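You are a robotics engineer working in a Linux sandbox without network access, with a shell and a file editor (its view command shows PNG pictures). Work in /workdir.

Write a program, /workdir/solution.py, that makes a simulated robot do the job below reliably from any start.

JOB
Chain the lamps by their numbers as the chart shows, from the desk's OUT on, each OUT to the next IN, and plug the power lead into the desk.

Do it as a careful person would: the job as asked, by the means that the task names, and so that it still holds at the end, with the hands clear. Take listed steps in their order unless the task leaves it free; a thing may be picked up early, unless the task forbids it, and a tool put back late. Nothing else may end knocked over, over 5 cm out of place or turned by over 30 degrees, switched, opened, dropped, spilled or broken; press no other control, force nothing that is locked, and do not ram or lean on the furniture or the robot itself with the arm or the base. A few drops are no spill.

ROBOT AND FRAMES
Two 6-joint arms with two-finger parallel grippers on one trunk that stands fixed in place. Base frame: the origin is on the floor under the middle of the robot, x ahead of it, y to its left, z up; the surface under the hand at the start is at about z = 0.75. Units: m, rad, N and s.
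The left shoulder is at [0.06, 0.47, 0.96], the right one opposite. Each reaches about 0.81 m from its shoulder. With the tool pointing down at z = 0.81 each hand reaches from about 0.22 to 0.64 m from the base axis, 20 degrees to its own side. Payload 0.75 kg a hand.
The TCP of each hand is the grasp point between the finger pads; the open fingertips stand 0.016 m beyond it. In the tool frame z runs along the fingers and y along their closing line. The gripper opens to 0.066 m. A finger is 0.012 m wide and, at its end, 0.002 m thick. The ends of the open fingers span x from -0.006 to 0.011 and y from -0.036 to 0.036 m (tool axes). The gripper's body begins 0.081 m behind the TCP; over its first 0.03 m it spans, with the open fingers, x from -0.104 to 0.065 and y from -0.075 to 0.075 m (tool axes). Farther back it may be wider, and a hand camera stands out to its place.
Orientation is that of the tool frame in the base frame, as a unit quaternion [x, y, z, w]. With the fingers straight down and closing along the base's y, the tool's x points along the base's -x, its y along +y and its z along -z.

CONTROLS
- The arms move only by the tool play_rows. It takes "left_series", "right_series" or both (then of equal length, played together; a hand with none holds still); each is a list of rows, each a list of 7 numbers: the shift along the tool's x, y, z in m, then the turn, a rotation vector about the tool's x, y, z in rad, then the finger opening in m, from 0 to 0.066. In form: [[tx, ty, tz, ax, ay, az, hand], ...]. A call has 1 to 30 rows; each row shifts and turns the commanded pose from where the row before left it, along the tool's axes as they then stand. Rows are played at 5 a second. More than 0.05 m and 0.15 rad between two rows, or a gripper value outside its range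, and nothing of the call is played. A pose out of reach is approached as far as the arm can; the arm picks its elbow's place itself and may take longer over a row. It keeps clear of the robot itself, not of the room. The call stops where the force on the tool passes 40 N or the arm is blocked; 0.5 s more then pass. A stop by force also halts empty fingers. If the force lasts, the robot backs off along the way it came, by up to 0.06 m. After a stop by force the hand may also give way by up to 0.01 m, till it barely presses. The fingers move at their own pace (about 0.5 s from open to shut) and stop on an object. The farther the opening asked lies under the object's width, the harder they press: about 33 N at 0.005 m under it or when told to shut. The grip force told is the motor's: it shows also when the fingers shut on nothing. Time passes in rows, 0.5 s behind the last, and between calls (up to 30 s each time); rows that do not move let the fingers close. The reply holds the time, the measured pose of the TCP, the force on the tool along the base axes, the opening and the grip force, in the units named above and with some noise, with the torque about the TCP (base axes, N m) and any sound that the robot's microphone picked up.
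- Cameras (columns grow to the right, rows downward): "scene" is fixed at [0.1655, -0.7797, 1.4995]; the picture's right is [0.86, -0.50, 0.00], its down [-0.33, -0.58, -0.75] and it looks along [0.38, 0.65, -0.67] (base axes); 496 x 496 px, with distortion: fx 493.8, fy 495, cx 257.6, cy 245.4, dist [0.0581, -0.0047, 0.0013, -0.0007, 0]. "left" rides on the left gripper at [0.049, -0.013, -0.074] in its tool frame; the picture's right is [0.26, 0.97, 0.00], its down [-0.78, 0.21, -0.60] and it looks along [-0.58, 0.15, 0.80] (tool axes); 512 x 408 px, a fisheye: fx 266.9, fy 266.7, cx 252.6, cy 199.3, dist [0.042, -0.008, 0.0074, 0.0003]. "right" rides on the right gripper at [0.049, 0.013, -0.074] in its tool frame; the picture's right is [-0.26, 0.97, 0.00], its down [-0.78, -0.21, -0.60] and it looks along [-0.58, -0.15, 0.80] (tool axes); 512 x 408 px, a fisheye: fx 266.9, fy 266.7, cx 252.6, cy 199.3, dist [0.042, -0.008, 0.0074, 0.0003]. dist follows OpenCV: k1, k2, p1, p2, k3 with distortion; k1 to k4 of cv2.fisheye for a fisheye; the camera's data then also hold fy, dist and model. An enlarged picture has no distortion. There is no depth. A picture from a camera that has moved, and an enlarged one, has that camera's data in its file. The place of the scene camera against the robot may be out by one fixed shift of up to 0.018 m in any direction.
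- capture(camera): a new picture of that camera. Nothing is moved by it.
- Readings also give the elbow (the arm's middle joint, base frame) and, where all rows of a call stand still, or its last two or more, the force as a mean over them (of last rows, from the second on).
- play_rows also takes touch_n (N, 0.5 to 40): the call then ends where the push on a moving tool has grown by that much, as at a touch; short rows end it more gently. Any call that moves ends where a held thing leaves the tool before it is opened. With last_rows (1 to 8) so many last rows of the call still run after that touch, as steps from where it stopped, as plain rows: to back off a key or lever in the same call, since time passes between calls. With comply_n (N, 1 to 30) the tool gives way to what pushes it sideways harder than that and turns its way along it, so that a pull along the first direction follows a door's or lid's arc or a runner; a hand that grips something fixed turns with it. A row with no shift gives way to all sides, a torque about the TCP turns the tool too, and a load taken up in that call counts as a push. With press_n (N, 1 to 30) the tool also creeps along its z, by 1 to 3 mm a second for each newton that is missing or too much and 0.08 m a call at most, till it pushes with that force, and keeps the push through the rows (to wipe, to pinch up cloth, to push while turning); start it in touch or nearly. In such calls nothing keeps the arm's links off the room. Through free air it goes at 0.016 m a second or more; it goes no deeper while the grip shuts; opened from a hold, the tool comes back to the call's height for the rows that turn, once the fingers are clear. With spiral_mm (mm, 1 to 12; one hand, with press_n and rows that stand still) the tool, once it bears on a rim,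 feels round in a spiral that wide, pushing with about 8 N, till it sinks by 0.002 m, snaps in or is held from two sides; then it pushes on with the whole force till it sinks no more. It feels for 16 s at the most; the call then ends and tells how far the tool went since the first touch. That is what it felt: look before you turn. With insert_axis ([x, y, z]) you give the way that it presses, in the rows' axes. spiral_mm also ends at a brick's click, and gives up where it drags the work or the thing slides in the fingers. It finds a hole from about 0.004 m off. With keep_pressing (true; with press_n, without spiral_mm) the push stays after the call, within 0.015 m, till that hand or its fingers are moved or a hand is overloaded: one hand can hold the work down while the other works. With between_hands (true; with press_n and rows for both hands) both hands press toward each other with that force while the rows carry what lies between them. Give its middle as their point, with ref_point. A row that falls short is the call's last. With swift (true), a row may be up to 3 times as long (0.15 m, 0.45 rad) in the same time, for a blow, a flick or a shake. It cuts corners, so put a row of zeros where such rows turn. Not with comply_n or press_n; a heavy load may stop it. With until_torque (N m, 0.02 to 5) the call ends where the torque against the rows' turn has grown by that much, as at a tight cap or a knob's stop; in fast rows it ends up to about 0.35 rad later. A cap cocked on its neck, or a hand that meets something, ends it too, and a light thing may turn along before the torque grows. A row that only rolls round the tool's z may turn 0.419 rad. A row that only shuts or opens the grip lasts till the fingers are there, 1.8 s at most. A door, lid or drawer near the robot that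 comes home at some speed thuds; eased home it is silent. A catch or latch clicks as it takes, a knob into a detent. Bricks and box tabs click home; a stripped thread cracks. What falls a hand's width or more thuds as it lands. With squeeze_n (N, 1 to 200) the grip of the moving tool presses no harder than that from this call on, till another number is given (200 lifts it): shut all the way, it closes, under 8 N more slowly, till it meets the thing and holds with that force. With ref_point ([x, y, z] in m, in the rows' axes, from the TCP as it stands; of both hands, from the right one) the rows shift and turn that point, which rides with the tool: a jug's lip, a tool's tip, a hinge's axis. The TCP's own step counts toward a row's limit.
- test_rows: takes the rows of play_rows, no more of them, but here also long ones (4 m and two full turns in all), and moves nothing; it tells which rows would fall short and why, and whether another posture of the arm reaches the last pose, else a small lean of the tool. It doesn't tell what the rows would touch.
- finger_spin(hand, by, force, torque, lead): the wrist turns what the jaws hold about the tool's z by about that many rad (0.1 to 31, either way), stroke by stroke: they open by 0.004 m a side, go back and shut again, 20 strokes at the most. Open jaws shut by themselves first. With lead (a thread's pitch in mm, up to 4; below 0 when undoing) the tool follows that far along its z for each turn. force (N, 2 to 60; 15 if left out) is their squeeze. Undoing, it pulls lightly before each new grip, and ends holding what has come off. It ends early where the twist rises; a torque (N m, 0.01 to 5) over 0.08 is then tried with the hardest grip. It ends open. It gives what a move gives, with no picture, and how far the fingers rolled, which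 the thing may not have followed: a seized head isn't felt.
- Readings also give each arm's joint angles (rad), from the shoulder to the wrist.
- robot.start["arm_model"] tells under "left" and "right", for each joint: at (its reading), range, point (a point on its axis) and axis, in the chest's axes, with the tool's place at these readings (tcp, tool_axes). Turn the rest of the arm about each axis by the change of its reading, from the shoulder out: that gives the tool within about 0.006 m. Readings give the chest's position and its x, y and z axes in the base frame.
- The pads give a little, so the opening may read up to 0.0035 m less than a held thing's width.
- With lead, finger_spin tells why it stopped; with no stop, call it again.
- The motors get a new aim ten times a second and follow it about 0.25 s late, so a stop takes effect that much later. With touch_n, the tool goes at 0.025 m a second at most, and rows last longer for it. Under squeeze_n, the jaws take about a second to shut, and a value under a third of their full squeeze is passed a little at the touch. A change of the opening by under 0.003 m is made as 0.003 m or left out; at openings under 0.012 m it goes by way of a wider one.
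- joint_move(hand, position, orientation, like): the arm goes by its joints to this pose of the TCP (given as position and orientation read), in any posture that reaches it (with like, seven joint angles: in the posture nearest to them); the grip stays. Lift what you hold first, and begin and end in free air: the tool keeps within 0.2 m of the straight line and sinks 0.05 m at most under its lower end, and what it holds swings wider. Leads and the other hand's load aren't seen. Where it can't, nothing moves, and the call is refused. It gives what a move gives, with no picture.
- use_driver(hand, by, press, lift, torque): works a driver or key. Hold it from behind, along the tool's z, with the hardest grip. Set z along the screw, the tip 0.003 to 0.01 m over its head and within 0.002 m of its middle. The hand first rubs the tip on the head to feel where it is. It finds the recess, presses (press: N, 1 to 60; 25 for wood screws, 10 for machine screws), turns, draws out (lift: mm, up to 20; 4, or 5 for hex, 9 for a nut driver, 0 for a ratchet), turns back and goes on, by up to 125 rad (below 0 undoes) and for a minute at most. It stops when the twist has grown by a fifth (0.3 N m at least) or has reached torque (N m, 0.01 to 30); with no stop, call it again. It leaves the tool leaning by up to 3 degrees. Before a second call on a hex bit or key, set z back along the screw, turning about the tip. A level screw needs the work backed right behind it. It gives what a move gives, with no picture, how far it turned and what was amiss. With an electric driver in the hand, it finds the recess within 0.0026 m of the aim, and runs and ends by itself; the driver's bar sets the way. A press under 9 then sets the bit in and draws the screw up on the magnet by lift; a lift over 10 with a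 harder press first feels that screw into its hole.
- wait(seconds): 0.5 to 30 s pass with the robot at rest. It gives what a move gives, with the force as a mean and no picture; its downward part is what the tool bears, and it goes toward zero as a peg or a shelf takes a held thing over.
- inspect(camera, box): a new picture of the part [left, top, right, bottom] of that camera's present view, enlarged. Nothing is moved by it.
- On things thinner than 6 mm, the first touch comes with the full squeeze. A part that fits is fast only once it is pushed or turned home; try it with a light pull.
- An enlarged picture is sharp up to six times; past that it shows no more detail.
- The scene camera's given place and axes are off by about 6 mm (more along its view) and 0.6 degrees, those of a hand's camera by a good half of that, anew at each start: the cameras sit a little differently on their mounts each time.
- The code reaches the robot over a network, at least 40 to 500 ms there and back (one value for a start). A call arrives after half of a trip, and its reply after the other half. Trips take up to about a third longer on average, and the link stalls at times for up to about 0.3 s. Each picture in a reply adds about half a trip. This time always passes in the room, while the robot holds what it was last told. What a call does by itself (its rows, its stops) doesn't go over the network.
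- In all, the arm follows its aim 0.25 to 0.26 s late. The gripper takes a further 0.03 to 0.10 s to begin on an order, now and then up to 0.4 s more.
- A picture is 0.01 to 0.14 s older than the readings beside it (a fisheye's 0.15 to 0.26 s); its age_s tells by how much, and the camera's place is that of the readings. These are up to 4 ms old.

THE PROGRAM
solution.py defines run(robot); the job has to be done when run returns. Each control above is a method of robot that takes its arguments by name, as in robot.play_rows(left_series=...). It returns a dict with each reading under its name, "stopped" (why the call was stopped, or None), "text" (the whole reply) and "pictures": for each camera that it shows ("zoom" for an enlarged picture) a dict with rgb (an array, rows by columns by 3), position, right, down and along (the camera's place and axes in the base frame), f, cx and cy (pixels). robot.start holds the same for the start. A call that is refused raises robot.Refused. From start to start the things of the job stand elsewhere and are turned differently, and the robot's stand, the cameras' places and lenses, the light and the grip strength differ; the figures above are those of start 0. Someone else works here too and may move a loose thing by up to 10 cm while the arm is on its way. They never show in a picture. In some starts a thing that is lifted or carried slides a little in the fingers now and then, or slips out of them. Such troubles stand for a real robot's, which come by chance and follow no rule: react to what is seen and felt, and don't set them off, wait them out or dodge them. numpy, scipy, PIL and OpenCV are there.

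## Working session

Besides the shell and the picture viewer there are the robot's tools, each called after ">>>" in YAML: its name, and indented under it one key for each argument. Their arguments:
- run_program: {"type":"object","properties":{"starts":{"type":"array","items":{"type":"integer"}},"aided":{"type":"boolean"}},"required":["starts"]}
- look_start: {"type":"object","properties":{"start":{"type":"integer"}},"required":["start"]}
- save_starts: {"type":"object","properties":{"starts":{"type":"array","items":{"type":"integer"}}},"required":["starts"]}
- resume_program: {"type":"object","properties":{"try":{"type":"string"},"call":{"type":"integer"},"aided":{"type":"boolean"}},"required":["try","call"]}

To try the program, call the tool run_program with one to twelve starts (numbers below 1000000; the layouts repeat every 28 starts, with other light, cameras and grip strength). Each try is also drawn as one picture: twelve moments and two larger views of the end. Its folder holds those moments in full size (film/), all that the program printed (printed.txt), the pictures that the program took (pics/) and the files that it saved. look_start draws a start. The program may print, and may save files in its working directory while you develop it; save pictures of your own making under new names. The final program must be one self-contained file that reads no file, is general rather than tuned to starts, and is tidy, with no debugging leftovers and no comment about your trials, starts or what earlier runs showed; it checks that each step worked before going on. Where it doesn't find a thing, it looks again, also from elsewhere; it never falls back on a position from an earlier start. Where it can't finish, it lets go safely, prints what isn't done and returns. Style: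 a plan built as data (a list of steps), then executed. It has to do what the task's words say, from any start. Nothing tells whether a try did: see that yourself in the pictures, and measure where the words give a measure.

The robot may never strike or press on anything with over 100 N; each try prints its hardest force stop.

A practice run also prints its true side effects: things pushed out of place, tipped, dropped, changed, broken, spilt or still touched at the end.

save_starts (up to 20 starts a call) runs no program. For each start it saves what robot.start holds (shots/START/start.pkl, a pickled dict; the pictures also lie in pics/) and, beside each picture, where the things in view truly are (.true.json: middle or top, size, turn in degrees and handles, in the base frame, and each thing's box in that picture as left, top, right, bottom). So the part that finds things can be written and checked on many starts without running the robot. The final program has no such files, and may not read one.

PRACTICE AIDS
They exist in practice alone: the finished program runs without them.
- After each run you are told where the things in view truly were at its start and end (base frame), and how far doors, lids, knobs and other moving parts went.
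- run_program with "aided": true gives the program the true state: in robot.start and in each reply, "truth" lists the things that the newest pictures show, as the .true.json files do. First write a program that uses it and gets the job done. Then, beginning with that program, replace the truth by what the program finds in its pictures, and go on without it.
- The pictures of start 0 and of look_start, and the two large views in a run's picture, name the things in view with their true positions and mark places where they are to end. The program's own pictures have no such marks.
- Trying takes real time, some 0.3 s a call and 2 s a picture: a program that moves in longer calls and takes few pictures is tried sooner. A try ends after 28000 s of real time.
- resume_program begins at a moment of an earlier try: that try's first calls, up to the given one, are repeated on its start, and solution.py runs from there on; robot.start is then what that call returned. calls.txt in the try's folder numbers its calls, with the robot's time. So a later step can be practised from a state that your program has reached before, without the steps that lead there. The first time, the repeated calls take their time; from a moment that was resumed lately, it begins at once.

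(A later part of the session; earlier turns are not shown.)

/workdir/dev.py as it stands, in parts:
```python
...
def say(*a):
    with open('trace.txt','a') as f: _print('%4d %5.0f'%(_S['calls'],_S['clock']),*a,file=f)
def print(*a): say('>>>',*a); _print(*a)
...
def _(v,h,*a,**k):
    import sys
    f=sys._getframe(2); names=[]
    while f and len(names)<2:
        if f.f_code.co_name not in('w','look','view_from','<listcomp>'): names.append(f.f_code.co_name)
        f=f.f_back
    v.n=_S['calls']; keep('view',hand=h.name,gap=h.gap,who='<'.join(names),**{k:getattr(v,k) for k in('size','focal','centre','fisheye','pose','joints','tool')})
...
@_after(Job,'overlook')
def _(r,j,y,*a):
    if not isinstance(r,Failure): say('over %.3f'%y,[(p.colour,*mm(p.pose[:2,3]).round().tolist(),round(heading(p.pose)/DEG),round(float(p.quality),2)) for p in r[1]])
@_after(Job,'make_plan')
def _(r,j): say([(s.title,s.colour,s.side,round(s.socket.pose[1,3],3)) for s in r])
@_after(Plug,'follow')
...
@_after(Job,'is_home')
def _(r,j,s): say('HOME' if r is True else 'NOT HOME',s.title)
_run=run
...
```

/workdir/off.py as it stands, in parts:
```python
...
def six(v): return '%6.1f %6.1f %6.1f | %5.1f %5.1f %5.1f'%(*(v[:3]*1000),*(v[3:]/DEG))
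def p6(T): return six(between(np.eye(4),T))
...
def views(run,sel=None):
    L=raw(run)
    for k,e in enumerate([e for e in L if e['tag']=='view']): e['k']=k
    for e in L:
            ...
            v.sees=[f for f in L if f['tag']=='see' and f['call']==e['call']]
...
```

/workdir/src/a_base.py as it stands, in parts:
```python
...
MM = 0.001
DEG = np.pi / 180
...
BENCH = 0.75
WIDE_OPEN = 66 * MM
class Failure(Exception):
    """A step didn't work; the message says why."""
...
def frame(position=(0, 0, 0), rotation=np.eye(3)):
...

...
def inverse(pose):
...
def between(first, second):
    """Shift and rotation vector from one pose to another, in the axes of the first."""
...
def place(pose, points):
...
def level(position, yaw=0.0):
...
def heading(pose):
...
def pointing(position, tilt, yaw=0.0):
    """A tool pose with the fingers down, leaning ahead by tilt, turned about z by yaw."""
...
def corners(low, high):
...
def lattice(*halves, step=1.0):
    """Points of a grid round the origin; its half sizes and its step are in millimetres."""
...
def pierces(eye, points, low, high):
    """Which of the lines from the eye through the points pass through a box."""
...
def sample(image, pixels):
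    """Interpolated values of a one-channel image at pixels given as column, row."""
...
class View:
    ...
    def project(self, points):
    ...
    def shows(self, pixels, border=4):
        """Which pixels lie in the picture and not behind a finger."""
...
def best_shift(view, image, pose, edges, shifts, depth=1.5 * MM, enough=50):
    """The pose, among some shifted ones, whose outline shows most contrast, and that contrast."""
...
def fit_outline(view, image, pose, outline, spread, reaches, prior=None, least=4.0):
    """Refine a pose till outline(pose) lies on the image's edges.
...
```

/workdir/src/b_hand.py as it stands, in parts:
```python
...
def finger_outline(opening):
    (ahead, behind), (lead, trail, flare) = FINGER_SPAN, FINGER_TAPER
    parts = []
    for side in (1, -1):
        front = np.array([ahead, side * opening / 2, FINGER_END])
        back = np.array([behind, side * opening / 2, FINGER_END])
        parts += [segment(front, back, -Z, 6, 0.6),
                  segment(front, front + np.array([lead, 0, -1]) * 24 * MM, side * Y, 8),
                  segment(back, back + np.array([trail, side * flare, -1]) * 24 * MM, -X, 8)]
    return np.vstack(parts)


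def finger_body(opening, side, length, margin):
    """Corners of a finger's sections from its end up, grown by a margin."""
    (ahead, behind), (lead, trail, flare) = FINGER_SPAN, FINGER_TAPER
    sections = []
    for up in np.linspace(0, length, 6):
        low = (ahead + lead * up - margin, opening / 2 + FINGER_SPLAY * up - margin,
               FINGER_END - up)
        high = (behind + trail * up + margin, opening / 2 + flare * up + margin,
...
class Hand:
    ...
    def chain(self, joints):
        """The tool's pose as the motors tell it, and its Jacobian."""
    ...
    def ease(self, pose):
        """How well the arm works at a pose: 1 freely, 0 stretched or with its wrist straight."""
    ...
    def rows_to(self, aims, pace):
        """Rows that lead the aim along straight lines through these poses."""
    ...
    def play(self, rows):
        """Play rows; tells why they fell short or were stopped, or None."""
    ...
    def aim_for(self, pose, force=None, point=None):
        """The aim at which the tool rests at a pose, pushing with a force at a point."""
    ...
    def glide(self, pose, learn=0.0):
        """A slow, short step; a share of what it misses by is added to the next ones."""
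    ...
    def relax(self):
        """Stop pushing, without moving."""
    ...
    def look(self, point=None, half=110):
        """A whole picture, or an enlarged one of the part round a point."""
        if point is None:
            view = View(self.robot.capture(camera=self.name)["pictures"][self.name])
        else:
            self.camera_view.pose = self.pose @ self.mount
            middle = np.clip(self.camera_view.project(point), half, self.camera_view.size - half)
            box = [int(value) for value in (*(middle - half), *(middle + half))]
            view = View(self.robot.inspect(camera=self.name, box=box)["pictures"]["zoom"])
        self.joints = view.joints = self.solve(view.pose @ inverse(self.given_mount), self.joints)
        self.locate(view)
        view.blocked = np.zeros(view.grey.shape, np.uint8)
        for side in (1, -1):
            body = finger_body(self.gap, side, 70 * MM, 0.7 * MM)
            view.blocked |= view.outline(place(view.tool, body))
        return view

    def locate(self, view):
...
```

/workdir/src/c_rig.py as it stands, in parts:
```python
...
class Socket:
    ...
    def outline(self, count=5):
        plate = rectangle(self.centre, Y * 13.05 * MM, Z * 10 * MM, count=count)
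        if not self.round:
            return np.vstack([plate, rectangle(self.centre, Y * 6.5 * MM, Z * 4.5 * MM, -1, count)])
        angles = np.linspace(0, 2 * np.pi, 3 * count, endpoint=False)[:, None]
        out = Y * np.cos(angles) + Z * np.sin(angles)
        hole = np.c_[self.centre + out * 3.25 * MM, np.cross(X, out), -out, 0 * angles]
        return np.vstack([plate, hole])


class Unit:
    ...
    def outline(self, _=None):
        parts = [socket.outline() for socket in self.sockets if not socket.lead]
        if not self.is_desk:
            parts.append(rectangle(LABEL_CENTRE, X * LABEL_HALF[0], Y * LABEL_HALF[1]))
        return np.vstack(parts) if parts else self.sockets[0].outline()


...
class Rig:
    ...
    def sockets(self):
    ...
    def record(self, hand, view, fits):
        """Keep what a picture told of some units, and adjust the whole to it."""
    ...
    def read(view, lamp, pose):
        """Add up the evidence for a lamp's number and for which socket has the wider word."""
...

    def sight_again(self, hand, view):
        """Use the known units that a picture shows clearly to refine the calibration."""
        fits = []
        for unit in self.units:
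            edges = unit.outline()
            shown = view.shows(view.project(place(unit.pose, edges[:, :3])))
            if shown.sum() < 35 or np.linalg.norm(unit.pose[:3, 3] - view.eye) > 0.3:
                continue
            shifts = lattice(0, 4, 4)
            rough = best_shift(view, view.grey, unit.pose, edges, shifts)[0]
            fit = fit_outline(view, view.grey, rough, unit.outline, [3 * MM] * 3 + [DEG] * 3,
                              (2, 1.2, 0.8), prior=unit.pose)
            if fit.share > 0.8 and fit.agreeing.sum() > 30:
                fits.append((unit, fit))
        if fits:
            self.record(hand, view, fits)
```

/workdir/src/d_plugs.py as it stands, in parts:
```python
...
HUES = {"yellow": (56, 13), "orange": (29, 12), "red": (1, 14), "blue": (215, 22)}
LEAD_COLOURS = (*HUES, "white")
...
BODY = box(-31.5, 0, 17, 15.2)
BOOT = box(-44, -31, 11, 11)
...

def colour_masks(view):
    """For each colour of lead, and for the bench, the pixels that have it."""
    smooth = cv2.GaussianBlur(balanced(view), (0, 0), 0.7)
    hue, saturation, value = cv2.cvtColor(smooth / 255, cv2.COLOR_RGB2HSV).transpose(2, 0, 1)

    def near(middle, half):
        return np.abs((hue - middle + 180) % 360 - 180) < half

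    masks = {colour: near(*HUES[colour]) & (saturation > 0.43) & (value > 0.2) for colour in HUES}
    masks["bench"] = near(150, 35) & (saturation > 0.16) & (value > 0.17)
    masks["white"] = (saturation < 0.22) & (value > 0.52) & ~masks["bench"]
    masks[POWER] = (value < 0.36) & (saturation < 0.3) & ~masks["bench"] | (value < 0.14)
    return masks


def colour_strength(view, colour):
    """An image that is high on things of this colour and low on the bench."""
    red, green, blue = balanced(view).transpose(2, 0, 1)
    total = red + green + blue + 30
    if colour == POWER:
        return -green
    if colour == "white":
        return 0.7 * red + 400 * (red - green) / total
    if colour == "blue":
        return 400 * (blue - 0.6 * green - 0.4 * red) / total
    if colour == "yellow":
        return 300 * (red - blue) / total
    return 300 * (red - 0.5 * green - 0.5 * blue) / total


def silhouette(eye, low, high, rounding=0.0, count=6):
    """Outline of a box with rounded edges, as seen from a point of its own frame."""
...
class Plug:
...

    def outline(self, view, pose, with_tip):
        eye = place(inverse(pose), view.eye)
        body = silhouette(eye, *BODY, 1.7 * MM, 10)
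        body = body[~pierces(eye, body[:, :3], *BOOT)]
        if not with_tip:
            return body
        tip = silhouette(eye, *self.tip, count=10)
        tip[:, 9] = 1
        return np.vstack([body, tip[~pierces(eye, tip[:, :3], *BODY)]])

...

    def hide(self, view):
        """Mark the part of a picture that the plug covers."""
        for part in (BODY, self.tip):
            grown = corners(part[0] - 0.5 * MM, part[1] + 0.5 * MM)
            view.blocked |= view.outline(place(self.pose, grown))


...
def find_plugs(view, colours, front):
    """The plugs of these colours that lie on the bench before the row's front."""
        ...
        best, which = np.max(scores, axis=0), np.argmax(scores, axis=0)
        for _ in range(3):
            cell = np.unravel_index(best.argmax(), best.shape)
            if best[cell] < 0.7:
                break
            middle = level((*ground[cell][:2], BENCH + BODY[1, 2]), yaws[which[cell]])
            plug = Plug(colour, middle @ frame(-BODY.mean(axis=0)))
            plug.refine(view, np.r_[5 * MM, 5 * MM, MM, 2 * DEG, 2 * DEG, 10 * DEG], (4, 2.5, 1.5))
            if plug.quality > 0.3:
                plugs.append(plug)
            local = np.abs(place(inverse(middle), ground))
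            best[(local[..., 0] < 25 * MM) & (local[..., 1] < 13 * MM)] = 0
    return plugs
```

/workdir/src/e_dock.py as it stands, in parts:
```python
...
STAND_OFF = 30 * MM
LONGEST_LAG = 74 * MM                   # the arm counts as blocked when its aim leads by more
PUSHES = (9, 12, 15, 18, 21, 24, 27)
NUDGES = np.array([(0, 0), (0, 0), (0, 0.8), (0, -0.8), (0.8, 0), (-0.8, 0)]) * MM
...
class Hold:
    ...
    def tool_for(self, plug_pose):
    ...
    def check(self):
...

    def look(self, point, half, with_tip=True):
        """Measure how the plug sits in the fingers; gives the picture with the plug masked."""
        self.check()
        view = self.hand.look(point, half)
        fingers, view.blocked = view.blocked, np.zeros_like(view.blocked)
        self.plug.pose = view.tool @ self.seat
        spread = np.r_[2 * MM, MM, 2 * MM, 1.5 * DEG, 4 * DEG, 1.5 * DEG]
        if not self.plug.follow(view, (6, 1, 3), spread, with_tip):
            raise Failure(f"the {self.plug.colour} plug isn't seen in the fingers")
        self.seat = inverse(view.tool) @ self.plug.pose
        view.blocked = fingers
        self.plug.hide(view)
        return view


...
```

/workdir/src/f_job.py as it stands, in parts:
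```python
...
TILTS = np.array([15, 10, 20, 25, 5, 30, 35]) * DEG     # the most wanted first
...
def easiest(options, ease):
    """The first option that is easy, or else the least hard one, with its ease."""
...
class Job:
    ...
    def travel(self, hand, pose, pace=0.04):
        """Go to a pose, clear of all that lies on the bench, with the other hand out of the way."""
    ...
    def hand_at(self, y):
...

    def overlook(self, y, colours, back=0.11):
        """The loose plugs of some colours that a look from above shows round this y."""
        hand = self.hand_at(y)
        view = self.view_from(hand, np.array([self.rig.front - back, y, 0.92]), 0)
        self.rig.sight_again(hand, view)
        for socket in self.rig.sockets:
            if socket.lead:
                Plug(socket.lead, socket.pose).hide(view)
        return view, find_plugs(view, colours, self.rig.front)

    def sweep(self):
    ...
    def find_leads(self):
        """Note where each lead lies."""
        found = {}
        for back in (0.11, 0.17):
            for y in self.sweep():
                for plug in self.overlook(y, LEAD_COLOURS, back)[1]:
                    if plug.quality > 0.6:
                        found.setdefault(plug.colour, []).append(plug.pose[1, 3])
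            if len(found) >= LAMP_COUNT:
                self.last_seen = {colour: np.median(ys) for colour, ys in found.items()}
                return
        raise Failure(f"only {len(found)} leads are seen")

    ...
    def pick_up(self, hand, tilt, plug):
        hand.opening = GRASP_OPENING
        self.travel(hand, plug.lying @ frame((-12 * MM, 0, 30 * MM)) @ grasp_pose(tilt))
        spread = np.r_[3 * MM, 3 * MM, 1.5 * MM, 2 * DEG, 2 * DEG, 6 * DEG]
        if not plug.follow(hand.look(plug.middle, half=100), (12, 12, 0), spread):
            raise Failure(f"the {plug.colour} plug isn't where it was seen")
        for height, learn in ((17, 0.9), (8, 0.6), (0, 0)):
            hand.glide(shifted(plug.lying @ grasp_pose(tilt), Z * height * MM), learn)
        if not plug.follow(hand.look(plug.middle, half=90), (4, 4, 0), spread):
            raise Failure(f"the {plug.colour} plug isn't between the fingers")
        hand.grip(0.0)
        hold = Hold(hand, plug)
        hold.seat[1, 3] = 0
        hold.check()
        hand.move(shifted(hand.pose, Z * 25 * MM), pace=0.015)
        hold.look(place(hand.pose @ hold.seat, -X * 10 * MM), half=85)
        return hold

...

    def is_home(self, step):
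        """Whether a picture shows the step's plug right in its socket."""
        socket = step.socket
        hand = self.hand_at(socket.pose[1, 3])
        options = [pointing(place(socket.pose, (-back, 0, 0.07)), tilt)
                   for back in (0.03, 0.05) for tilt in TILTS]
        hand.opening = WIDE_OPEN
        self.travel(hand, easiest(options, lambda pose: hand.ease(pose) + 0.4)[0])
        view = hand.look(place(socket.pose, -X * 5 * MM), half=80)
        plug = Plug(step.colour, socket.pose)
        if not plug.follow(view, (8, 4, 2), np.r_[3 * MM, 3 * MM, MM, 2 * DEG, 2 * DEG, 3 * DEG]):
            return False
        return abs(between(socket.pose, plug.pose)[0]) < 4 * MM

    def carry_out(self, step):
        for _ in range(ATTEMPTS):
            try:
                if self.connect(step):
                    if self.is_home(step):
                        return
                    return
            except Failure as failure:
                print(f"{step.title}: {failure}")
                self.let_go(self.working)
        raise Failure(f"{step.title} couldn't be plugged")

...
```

View /workdir/v/a.png

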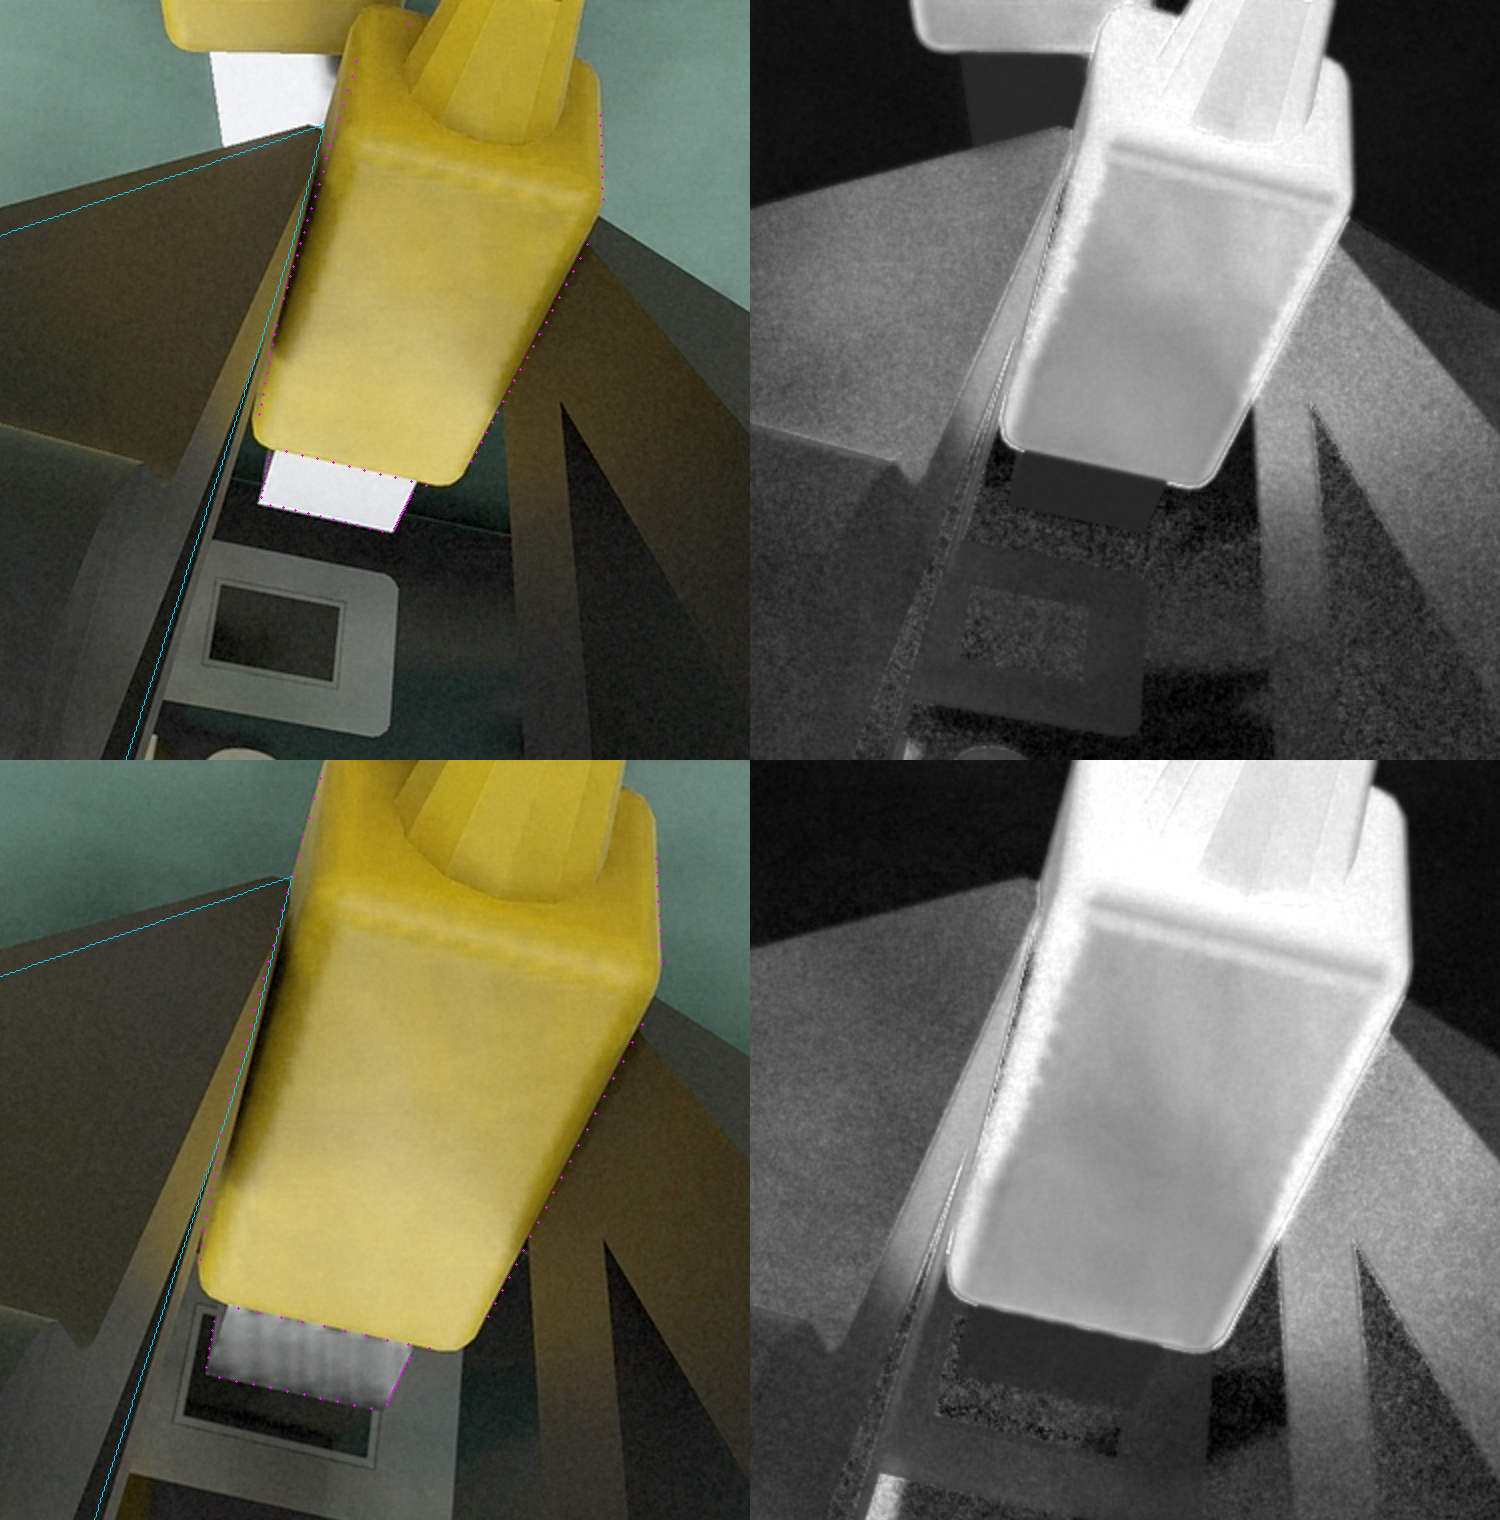

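View /workdir/v/b.png

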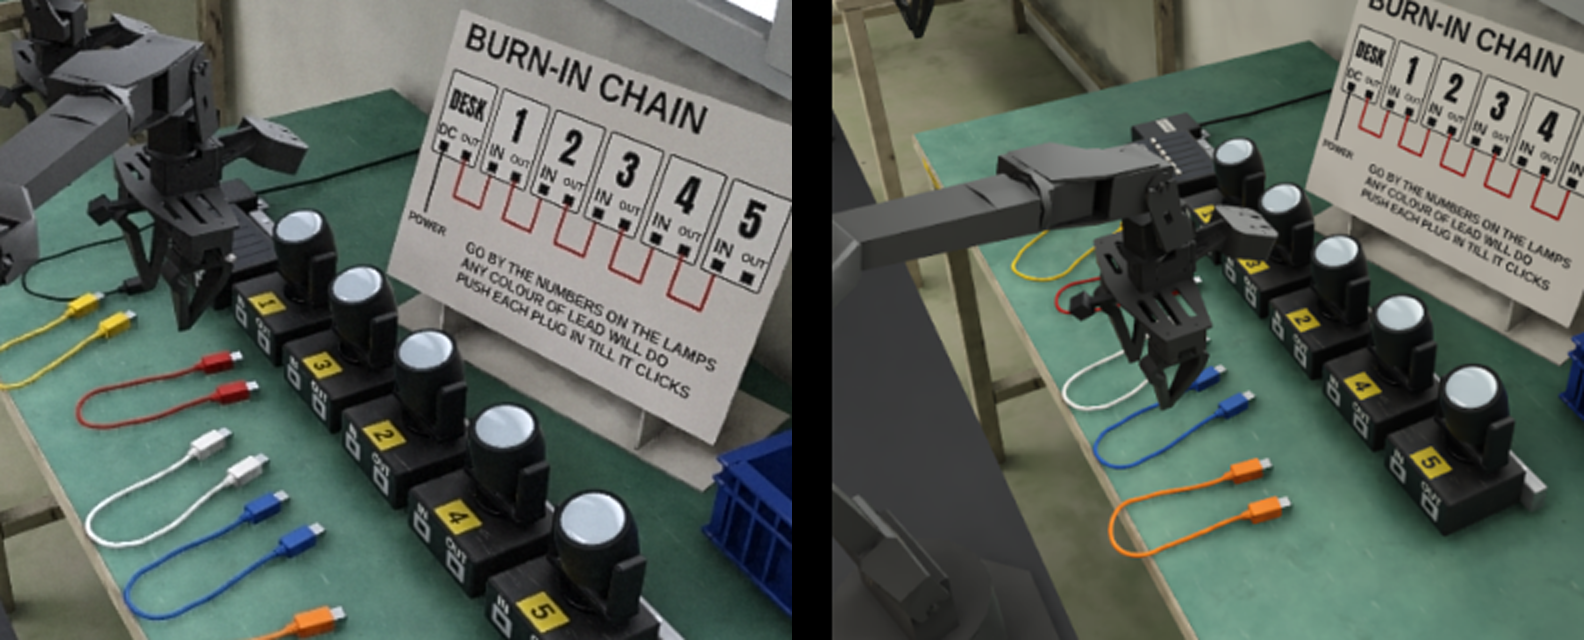

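```bash
cd /workdir; python3 - <<'E'
s=open('src/d_plugs.py').read()
a=s.index('    def outline(self, view, pose, with_tip):'); b=s.index('    def hide(self, view):')
s=s[:a]+'''    def outline(self, view, pose, with_tip=False, any_change=False):
        eye = place(inverse(pose), view.eye)
        body = silhouette(eye, *BODY, 1.7 * MM, 10)
        body = body[~pierces(eye, body[:, :3], *BOOT)]
        body[:, 9] = any_change
        if not with_tip:
            return body
        tip = silhouette(eye, *self.tip, count=10)
        tip[:, 9] = 1
        return np.vstack([body, tip[~pierces(eye, tip[:, :3], *BODY)]])

    def refine(self, view, spread, reaches, prior=None, **outline):
        """Fit the plug's outline to a picture."""
        fit = fit_outline(view, colour_strength(view, self.colour), self.pose,
                          lambda pose: self.outline(view, pose, **outline), spread, reaches,
                          prior, least=2.5)
        self.pose, self.quality = fit.pose, fit.share

    def follow(self, view, search, spread, with_tip=False):
        """Find the plug again within some millimetres along its axes; tells whether it is there."""
        self.pose = rough = best_shift(view, colour_strength(view, self.colour), self.pose,
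                                       self.outline(view, self.pose),
                                       lattice(*search) @ self.pose[:3, :3].T, depth=MM)[0]
        self.refine(view, spread, (2.5, 1.5))
        self.refine(view, spread, (1, 0.6, 0.4), rough, with_tip=with_tip, any_change=True)
        return self.quality > 0.5 and self.coloured_share(view) > 0.5

    def coloured_share(self, view):
        """How much of the body's visible part has about the plug's colour."""
        body = view.outline(place(self.pose, corners(BODY[0] + 2 * MM, BODY[1] - 2 * MM)))
        visible = (body > 0) & (view.blocked == 0)
        return colour_masks(view, 2.0)[self.colour][visible].mean() if visible.any() else 0.0

'''+s[b:]
s=s.replace('''def colour_masks(view):''','''def colour_masks(view, leeway=1.0):''')
s=s.replace('''    masks = {colour: near(*HUES[colour]) & (saturation > 0.43) & (value > 0.2) for colour in HUES}''',
'''    masks = {colour: near(middle, half * leeway) & (saturation > 0.43 / leeway) & (value > 0.2)
             for colour, (middle, half) in HUES.items()}''')
s=s.replace('''(saturation < 0.22) & (value > 0.52) & ~masks["bench"]''','''(saturation < 0.22) & (value > 0.52 / leeway ** 0.5) & ~masks["bench"]''')
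s=s.replace('''(value < 0.36) & (saturation < 0.3)''','''(value < 0.36 * leeway ** 0.5) & (saturation < 0.3)''')
s=s.replace("total = red + green + blue + 30","total = red + green + blue + 100")
s=s.replace('''            if plug.quality > 0.3:
                plugs.append(plug)
''','''            beyond = view.project(place(middle, lattice(6, 6, 0, step=2) + X * 38 * MM))
            if plug.quality > 0.3 and sample(masks[colour].astype(np.float32), beyond).mean() < 0.7:
                plugs.append(plug)
''')
open('src/d_plugs.py','w').write(s)

s=open('src/b_hand.py').read()
s=s.replace('''        view.blocked = np.zeros(view.grey.shape, np.uint8)
        for side in (1, -1):
            body = finger_body(self.gap, side, 70 * MM, 0.7 * MM)
            view.blocked |= view.outline(place(view.tool, body))
        return view
''','''        view.blocked = self.finger_mask(view, 1) | self.finger_mask(view, -1)
        return view

    def finger_mask(self, view, side):
        return view.outline(place(view.tool, finger_body(self.gap, side, 70 * MM, 0.7 * MM)))
''')
open('src/b_hand.py','w').write(s)

s=open('src/c_rig.py').read()
s=s.replace('''        if not self.round:
            return np.vstack''','''        if self.lead:
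            return plate
        if not self.round:
            return np.vstack''')
s=s.replace('''        parts = [socket.outline() for socket in self.sockets if not socket.lead]''','''        parts = [socket.outline(8 if socket.lead else 5) for socket in self.sockets]''')
s=s.replace('''        return np.vstack(parts) if parts else self.sockets[0].outline()
''','''        return np.vstack(parts)

    def fit(self, view, search):
        """The unit's outline fitted within some millimetres of its place, or None."""
        edges = self.outline()
        rough = best_shift(view, view.grey, self.pose, edges, lattice(search, search, 0))[0]
        fit = fit_outline(view, view.grey, rough, self.outline, [3 * MM] * 3 + [DEG, DEG, 3 * DEG],
                          (2.5, 1.5, 1, 0.8))
        return fit if fit.share > 0.7 and fit.agreeing.sum() >= 24 else None
''')
a=s.index('    def sight_again(')
s=s[:a]+'''    def sight_again(self, hand, view):
        """Use the known units that a picture shows clearly to refine the calibration."""
        fits = [(unit, unit.fit(view, 5)) for unit in self.units
                if np.linalg.norm(unit.pose[:3, 3] - view.eye) < 0.3]
        fits = [(unit, fit) for unit, fit in fits if fit and fit.share > 0.8]
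        if fits:
            self.record(hand, view, fits)
'''
open('src/c_rig.py','w').write(s)

s=open('src/e_dock.py').read()
a=s.index('    def look(self, point, half')
s=s[:a]+'''    def look(self, with_tip=True):
        """Measure how the plug sits in the fingers; gives the picture with the plug masked."""
        self.check()
        view = self.hand.look(place(self.hand.pose @ self.seat, -X * 2 * MM), half=95)
        fingers = view.blocked
        view.blocked = self.hand.finger_mask(view, np.sign(self.hand.mount[1, 3]))
        self.plug.pose = view.tool @ self.seat
        spread = np.r_[1.5 * MM, MM, 1.5 * MM, 1.5 * DEG, 3 * DEG, 1.5 * DEG]
        if not self.plug.follow(view, (6, 1, 1), spread, with_tip):
            raise Failure(f"the {self.plug.colour} plug isn't seen in the fingers")
        self.seat = inverse(view.tool) @ self.plug.pose
        view.blocked = fingers
        self.plug.hide(view)
        return view


class Docking:
    """Leads a held plug into a socket, by pictures that show both."""

    def __init__(self, hold, socket):
        self.hold, self.hand, self.socket = hold, hold.hand, socket
        self.mouth = socket.pose
        self.length = hold.plug.tip[1, 0]

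    @property
    def tip(self):
        """Where the plug's tip is, from the middle of the socket's mouth."""
        return place(inverse(self.mouth) @ self.hand.pose @ self.hold.seat, X * self.length)

    def tool_at(self, depth, across=(0, 0)):
        return self.hold.tool_for(self.mouth @ frame((depth - self.length, *across)))

    def observe(self, search=3, with_tip=True):
        """Measure the plug and the socket anew; tells whether the socket was seen."""
        view = self.hold.look(with_tip)
        edges = self.socket.outline(10)
        edges[:, :3] -= self.socket.centre
        rough = best_shift(view, view.grey, self.mouth, edges,
                           lattice(search, search, 0, step=0.5), depth=0.7 * MM)[0]
        spread = np.r_[3 * MM, 3 * MM, MM if search < 5 else 2 * MM, [0.3 * DEG] * 3]
        fit = fit_outline(view, view.grey, rough, lambda _: edges, spread, (1, 0.6, 0.5))
        seen = fit.share > 0.6 and fit.agreeing.sum() >= 12
        if seen:
            self.mouth = frame(fit.pose[:3, 3], self.mouth[:3, :3])
        return seen

    def press(self, depth, across, force):
        """Lean on the plug; past the arm's longest lag the socket takes some force sideways."""
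        pose = self.tool_at(depth, across)
        point = place(self.mouth, (depth - 4 * MM, *across))
        for share in np.arange(0, 0.71, 0.05):
            push = force * (self.mouth[:3, 0] - share * self.hand.side * self.mouth[:3, 1])
            aim = self.hand.aim_for(pose, push, point)
            if np.linalg.norm(between(self.hand.chain(self.hand.joints)[0], aim)[:3]) < LONGEST_LAG:
                break
        return self.hand.play(self.hand.rows_to([aim], 6 * MM))

    def line_up(self, across):
        """Bring the tip close before the mouth, each joint moving the way it will go on."""
        for depth, learn in ((-15, 0.9), (-10, 0.6)):
            self.hand.glide(self.tool_at(depth * MM, across), learn)
        for depth in (-6, -4.5, -3.5, -3.5):
            self.hand.glide(self.tool_at(depth * MM, across), 0.5)
            self.observe()
            if np.abs(self.tip[1:] - across).max() < MM:
                break

    def enter(self, across):
        """Press lightly; tells whether the tip seems to have gone into the mouth."""
        self.hand.glide(self.tool_at(-MM, across))
        for depth, force in ((1, 2), (2, 5)):
            self.press(depth * MM, across, force)
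        self.observe(search=4, with_tip=False)
        return self.tip[0] > -2 * MM and np.abs(self.tip[1:]).max() < 2 * MM

    def push_home(self):
        """Push harder and harder; tells whether the plug clicked. The unit may slide meanwhile."""
        for force in PUSHES:
            stopped = self.press(self.tip[0] + 2 * MM, self.tip[1:], force)
            if self.hand.heard_snap or stopped:
                break
        self.hand.relax()
        depth = self.length if self.hand.heard_snap else np.clip(self.tip[0], 0, self.length / 2)
        self.mouth = self.mouth @ frame((self.tip[0] - depth, self.tip[1], 0))
        self.socket.unit.pose[:2, 3] += (self.mouth - self.socket.pose)[:2, 3]
        return self.hand.heard_snap

    def draw_back(self):
        """Take the tip straight out of the mouth and back to where the whole socket shows."""
        for _ in range(3):
            if self.tip[0] > -2 * MM:
                self.press(self.tip[0] - 4 * MM, self.tip[1:], -3)
        self.hand.glide(self.tool_at(-STAND_OFF))

    def run(self):
        self.hand.heard_snap = False
        for across in NUDGES:
            if not self.observe(search=14):
                raise Failure("the socket isn't seen past the plug")
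            self.line_up(across)
            if self.enter(across) and self.push_home():
                return
            self.draw_back()
        raise Failure("the plug didn't click into the socket")
'''
s=s.replace("PUSHES = (9, 12, 15, 18, 21, 24, 27)","PUSHES = (8, 10, 12, 14, 16, 19, 22, 25, 28)")
open('src/e_dock.py','w').write(s)

s=open('src/f_job.py').read()
s=s.replace('''        self.rig.sight_again(hand, view)
        for socket in self.rig.sockets:
            if socket.lead:
                Plug(socket.lead, socket.pose).hide(view)
        return view, find_plugs(view, colours, self.rig.front)
''','''        if calibrate:
            self.rig.sight_again(hand, view)
        self.hide_plugged(view)
        return view, find_plugs(view, colours, self.rig.front)

    def hide_plugged(self, view):
        for socket in self.rig.sockets:
            if socket.lead:
                Plug(socket.lead, socket.pose).hide(view)
''')
s=s.replace("def overlook(self, y, colours, back=0.11):","def overlook(self, y, colours, back, calibrate=False):")
s=s.replace("self.overlook(y, LEAD_COLOURS, back)[1]","self.overlook(y, LEAD_COLOURS, back, calibrate=True)[1]")
s=s.replace("        hold.look(place(hand.pose @ hold.seat, -X * 10 * MM), half=85)\n","        hold.look()\n")
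a=s.index('    def is_home(self, step):'); b=s.index('    def carry_out(')
s=s[:a]+'''    def is_home(self, step):
        """Whether a picture shows the step's plug right in its socket."""
        socket, unit = step.socket, step.socket.unit
        hand = self.hand_at(socket.pose[1, 3])
        options = [pointing(place(socket.pose, (-back, 0, 0.06)), tilt)
                   for back in (0.02, 0.04) for tilt in TILTS]
        hand.opening = WIDE_OPEN
        self.travel(hand, easiest(options, lambda pose: hand.ease(pose) + 0.4)[0])
        view = hand.look(place(socket.pose, (0, -socket.offset / 2, 5 * MM)), half=110)
        plug = Plug(step.colour, socket.pose)
        if not plug.follow(view, (10, 8, 0), np.r_[3 * MM, 3 * MM, 2 * MM, 2 * DEG, 2 * DEG, 3 * DEG]):
            return False
        plug.hide(view)
        fit = unit.fit(view, 10)
        if fit is None:
            return False
        unit.pose = level((*fit.pose[:2, 3], BENCH), heading(fit.pose))
        self.home_miss = between(fit.pose @ frame(socket.centre), plug.pose)
        return abs(self.home_miss[0]) < 4 * MM

'''+s[b:]
open('src/f_job.py','w').write(s)
s=open('dev.py').read()
s=s.replace("def _(r,j,y,*a):","def _(r,j,y,*a,**k):")
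s=s.replace("def _(r,j,s): say('HOME' if r is True else 'NOT HOME',s.title)","def _(r,j,s): say('HOME' if r==True else 'NOT HOME',s.title,six(j.__dict__.pop('home_miss',np.zeros(6))),'unit',p6(s.socket.unit.pose))")
s=s.replace("round(s.socket.pose[1,3],3)","round(float(s.socket.pose[1,3]),3)")
s=s.replace("not in('w','look','view_from','<listcomp>')","not in('w','_o','look','view_from','<listcomp>')")
open('dev.py','w').write(s)
E
sh build.sh
cat > t12.py <<'E'
# seat consistency within a hold
from off import *
def refit(v,colour,pose,tip=True):
    side=-1 if v.hand=='left' else 1
    v.blocked=v.outline(place(v.tool,finger_body(v.gap,side,70*MM,.7*MM)))
    p=Plug(colour,pose); ok=p.follow(v,(6,1,1),np.r_[1.5*MM,MM,1.5*MM,1.5*DEG,3*DEG,1.5*DEG],tip)
    return p,ok
for run in sys.argv[1:]:
    first=None
    for v in views(run):
        if v.gap>.02 or not v.follows: continue
        f=v.follows[-1]; p,ok=refit(v,f['colour'],f['pose']); seat=inverse(v.tool)@p.pose; old=inverse(v.tool)@f['pose']
        if v.who.startswith('pick'): first=seat; fo=old; print()
        print(v.n,f['colour'],ok,six(between(first,seat)),'q %.2f c %.2f'%(p.quality,p.coloured_share(v)),'  was',six(between(fo,old)))
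E
python3 t12.py 016_start1 016_start4
```

```text
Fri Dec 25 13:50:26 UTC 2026

51 yellow True    0.0    0.0    0.0 |   0.0   0.0   0.0 q 0.96 c 1.00   was    0.0    0.0    0.0 |   0.0   0.0   0.0
54 yellow True   -0.4   -0.0    0.3 |   0.3   0.0   0.2 q 0.95 c 1.00   was    0.2    0.2   -0.2 |  -0.4  -0.0   0.4
58 yellow True   -0.1    0.1    0.0 |   0.1  -0.0   0.2 q 0.99 c 1.00   was   -0.2    0.1    0.2 |   0.3   0.2   0.4

79 yellow True    0.0    0.0    0.0 |   0.0   0.0   0.0 q 0.97 c 1.00   was    0.0    0.0    0.0 |   0.0   0.0   0.0
82 yellow True   -0.3   -0.1    0.3 |   0.1  -0.1   0.0 q 0.92 c 1.00   was    0.0    0.0   -0.0 |  -1.2  -0.1   0.0
86 yellow True   -0.1    0.0    0.1 |  -0.1  -0.1   0.0 q 0.99 c 1.00   was   -0.6   -0.1    0.6 |  -0.7   0.1   0.2
88 yellow True   -0.2    0.0    0.1 |   0.0   0.0   0.2 q 0.99 c 1.00   was   -0.6   -0.1    0.5 |  -0.8   0.2   0.2

109 yellow True    0.0    0.0    0.0 |   0.0   0.0   0.0 q 0.96 c 1.00   was    0.0    0.0    0.0 |   0.0   0.0   0.0
112 yellow True    0.1    0.1   -0.1 |  -0.0  -0.2   0.1 q 0.96 c 1.00   was    2.4    0.8   -1.8 |   1.5  -0.7  -0.5
116 yellow True   -0.1    0.1    0.1 |  -0.0   0.0   0.1 q 0.96 c 1.00   was    0.0    0.1    0.0 |   0.0   0.3   0.3
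118 yellow True    0.2    0.1   -0.1 |  -0.3  -0.2   0.1 q 0.92 c 1.00   was   -0.4    0.1    0.4 |   0.1   0.3   0.4

139 yellow True    0.0    0.0    0.0 |   0.0   0.0   0.0 q 0.97 c 1.00   was    0.0    0.0    0.0 |   0.0   0.0   0.0
142 yellow True    0.1    0.1   -0.1 |  -0.2  -0.1   0.1 q 0.92 c 1.00   was    0.5    0.3   -0.4 |  -0.1  -0.1   0.2
146 yellow True    0.1    0.1   -0.1 |  -0.0  -0.0   0.2 q 0.96 c 1.00   was   -0.3    0.0    0.3 |   0.3   0.4   0.5
148 yellow True   -0.2    0.1    0.2 |   0.2   0.1   0.4 q 0.93 c 1.00   was   -0.6    0.0    0.6 |   0.4   0.7   0.6
150 yellow True   -0.2    0.0    0.2 |   0.2   0.2   0.2 q 0.92 c 1.00   was   -0.7   -0.1    0.7 |   0.6   1.0   0.4
152 yellow True   -0.2    0.0    0.1 |   0.1   0.2   0.2 q 0.93 c 1.00   was   -0.6   -0.1    0.6 |   0.3   1.0   0.4
156 yellow True   -0.6    0.1   -0.3 |   1.6   3.9   0.8 q 0.94 c 1.00   was   -1.1    0.0    0.1 |   1.2   4.1   1.0
158 yellow True   -0.3   -0.1   -0.2 |   0.2   1.8   0.0 q 0.71 c 1.00   was   -1.1   -0.2    0.2 |   0.8   3.5   0.5

179 yellow True    0.0    0.0    0.0 |   0.0   0.0   0.0 q 0.96 c 1.00   was    0.0    0.0    0.0 |   0.0   0.0   0.0
182 yellow True   -0.1    0.0    0.1 |   0.1   0.0   0.2 q 0.95 c 1.00   was   -0.0    0.2   -0.0 |  -0.0  -0.1   0.8
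186 yellow True   -0.1    0.1    0.1 |   0.1   0.1   0.2 q 1.00 c 1.00   was   -0.3    0.1    0.2 |  -0.2   0.4   0.4
190 yellow True   -0.4    0.1    0.4 |   0.9   0.8   0.8 q 0.96 c 1.00   was   -0.5    0.2    0.3 |   0.8   3.4   1.3
192 yellow True   -0.5    0.1    0.7 |   0.7   0.2   0.6 q 0.74 c 1.00   was   -0.9    0.3    1.0 |   0.7   0.6   1.6
194 yellow True   -0.3   -0.2    0.7 |  -0.1  -1.3  -0.4 q 0.79 c 1.00   was   -0.7    0.3    0.8 |   0.5   0.2   1.2

215 yellow True    0.0    0.0    0.0 |   0.0   0.0   0.0 q 0.94 c 1.00   was    0.0    0.0    0.0 |   0.0   0.0   0.0
218 yellow True   -0.0    0.1    0.0 |  -0.3  -0.1   0.2 q 0.92 c 1.00   was    0.6    0.2   -0.5 |  -1.4  -0.1   0.2

51 yellow True    0.0    0.0    0.0 |   0.0  -0.0  -0.0 q 0.96 c 1.00   was    0.0    0.0    0.0 |   0.0   0.0   0.0
54 yellow True   -0.1   -0.1    0.1 |  -0.5  -0.2  -0.1 q 0.99 c 1.00   was   -0.7   -0.3    0.5 |  -2.0   0.4  -0.2
58 yellow True   -0.4   -0.2    0.2 |  -0.2   0.2  -0.2 q 0.94 c 1.00   was   -1.1   -0.4    0.8 |  -1.1   1.0  -0.0
62 yellow True   -0.9   -0.2    0.5 |   0.6   1.3   0.2 q 0.92 c 1.00   was   -1.9   -0.4    1.1 |  -0.3   3.1   0.5

83 yellow True    0.0    0.0    0.0 |   0.0  -0.0   0.0 q 0.96 c 1.00   was    0.0    0.0    0.0 |   0.0  -0.0   0.0
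86 yellow True   -0.3   -0.1    0.2 |  -0.0  -0.0   0.0 q 0.97 c 1.00   was   -0.0   -0.0   -0.1 |  -1.1   0.8   0.1
90 yellow True   -0.2   -0.1    0.1 |  -0.4   0.1  -0.1 q 0.99 c 1.00   was    0.3   -0.1    0.2 |  -1.7  -2.3  -0.6

111 yellow True    0.0    0.0    0.0 |   0.0   0.0  -0.0 q 0.93 c 1.00   was    0.0    0.0    0.0 |   0.0  -0.0  -0.0
114 yellow True   -0.4   -0.1    0.2 |   0.1   0.1   0.0 q 0.97 c 1.00   was   -2.3   -0.5    1.4 |   0.1  -0.4  -0.4
118 yellow True   -0.2   -0.1    0.1 |  -0.2   0.4  -0.0 q 1.00 c 1.00   was   -0.0   -0.1    0.0 |  -0.9   0.6   0.0
120 yellow True   -0.5   -0.1    0.3 |   0.1   0.4   0.2 q 1.00 c 1.00   was   -0.8   -0.2    0.6 |  -0.3   0.6   0.3
124 yellow True   -2.4   -0.4    1.5 |   0.9   4.5   1.7 q 0.91 c 1.00   was    0.5    0.2   -0.6 |  -0.1   3.8   1.1
126 yellow True   -1.6   -0.3    1.5 |  -0.0  -0.1   0.6 q 0.72 c 1.00   was   -0.5   -0.0    0.6 |  -0.2   0.3   0.6

147 yellow True    0.0    0.0    0.0 |   0.0  -0.0  -0.0 q 1.00 c 1.00   was    0.0    0.0    0.0 |   0.0  -0.0  -0.0
150 yellow True   -0.6   -0.2    0.4 |  -0.0   0.2   0.0 q 0.97 c 1.00   was   -4.0   -0.9    2.7 |  -0.4   0.2  -0.3
154 yellow True   -0.7   -0.2    0.4 |   0.1   0.7  -0.1 q 0.94 c 1.00   was   -2.1   -0.6    1.6 |  -0.6   1.7   0.2
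156 yellow True   -0.8   -0.2    0.5 |   0.1   0.6   0.2 q 0.94 c 1.00   was   -2.1   -0.4    1.5 |  -0.6   1.5   0.8
158 yellow True   -0.8   -0.1    0.5 |   0.3   0.5   0.2 q 0.99 c 1.00   was   -2.1   -0.5    1.5 |  -0.6   1.4   0.7
160 yellow True   -0.4   -0.2    0.3 |  -0.3   0.4  -0.2 q 0.99 c 1.00   was   -1.8   -0.5    1.4 |  -1.3   1.4   0.2
164 yellow True   -1.2   -0.3    1.1 |   0.2  -0.1   0.1 q 0.73 c 1.00   was   -2.2   -0.5    1.7 |  -1.0   1.4   0.4
166 yellow True   -1.4   -0.4    1.2 |  -0.0   0.2   0.1 q 0.72 c 1.00   was   -2.4   -0.9    1.8 |  -1.6   2.2  -0.2

187 yellow True    0.0    0.0    0.0 |  -0.0   0.0   0.0 q 0.97 c 1.00   was    0.0    0.0    0.0 |  -0.0  -0.0  -0.0
190 yellow True   -0.7   -0.2    0.6 |   0.3   0.2   0.1 q 0.96 c 1.00   was   -2.2   -0.4    1.5 |   0.5  -0.0  -0.3
194 yellow True   -0.8   -0.1    0.6 |   0.5   0.4   0.2 q 0.94 c 1.00   was   -1.0   -0.1    0.8 |   0.4   0.8   0.4
196 yellow True   -0.7   -0.1    0.4 |   0.3   0.4   0.1 q 0.97 c 1.00   was   -0.8   -0.1    0.6 |   0.3   0.6   0.4
198 yellow True   -0.6   -0.1    0.5 |   0.1   0.3  -0.0 q 1.00 c 1.00   was   -0.7   -0.1    0.5 |  -0.0   0.6   0.1
200 yellow True   -0.6   -0.1    0.4 |   0.0   0.3  -0.0 q 0.99 c 1.00   was   -0.6   -0.1    0.5 |  -0.2   0.6   0.1
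204 yellow True   -1.2   -0.1    2.1 |  -0.1  -3.4   0.4 q 0.77 c 1.00   was   -1.5   -0.1    2.0 |  -0.1  -1.4   0.7

225 yellow True    0.0    0.0    0.0 |  -0.0  -0.0  -0.0 q 0.94 c 1.00   was    0.0    0.0    0.0 |  -0.0  -0.0   0.0
228 yellow True    0.2    0.1   -0.1 |  -0.1   0.3   0.1 q 0.96 c 1.00   was    0.2    0.0   -0.1 |  -1.0   0.4   0.1
```

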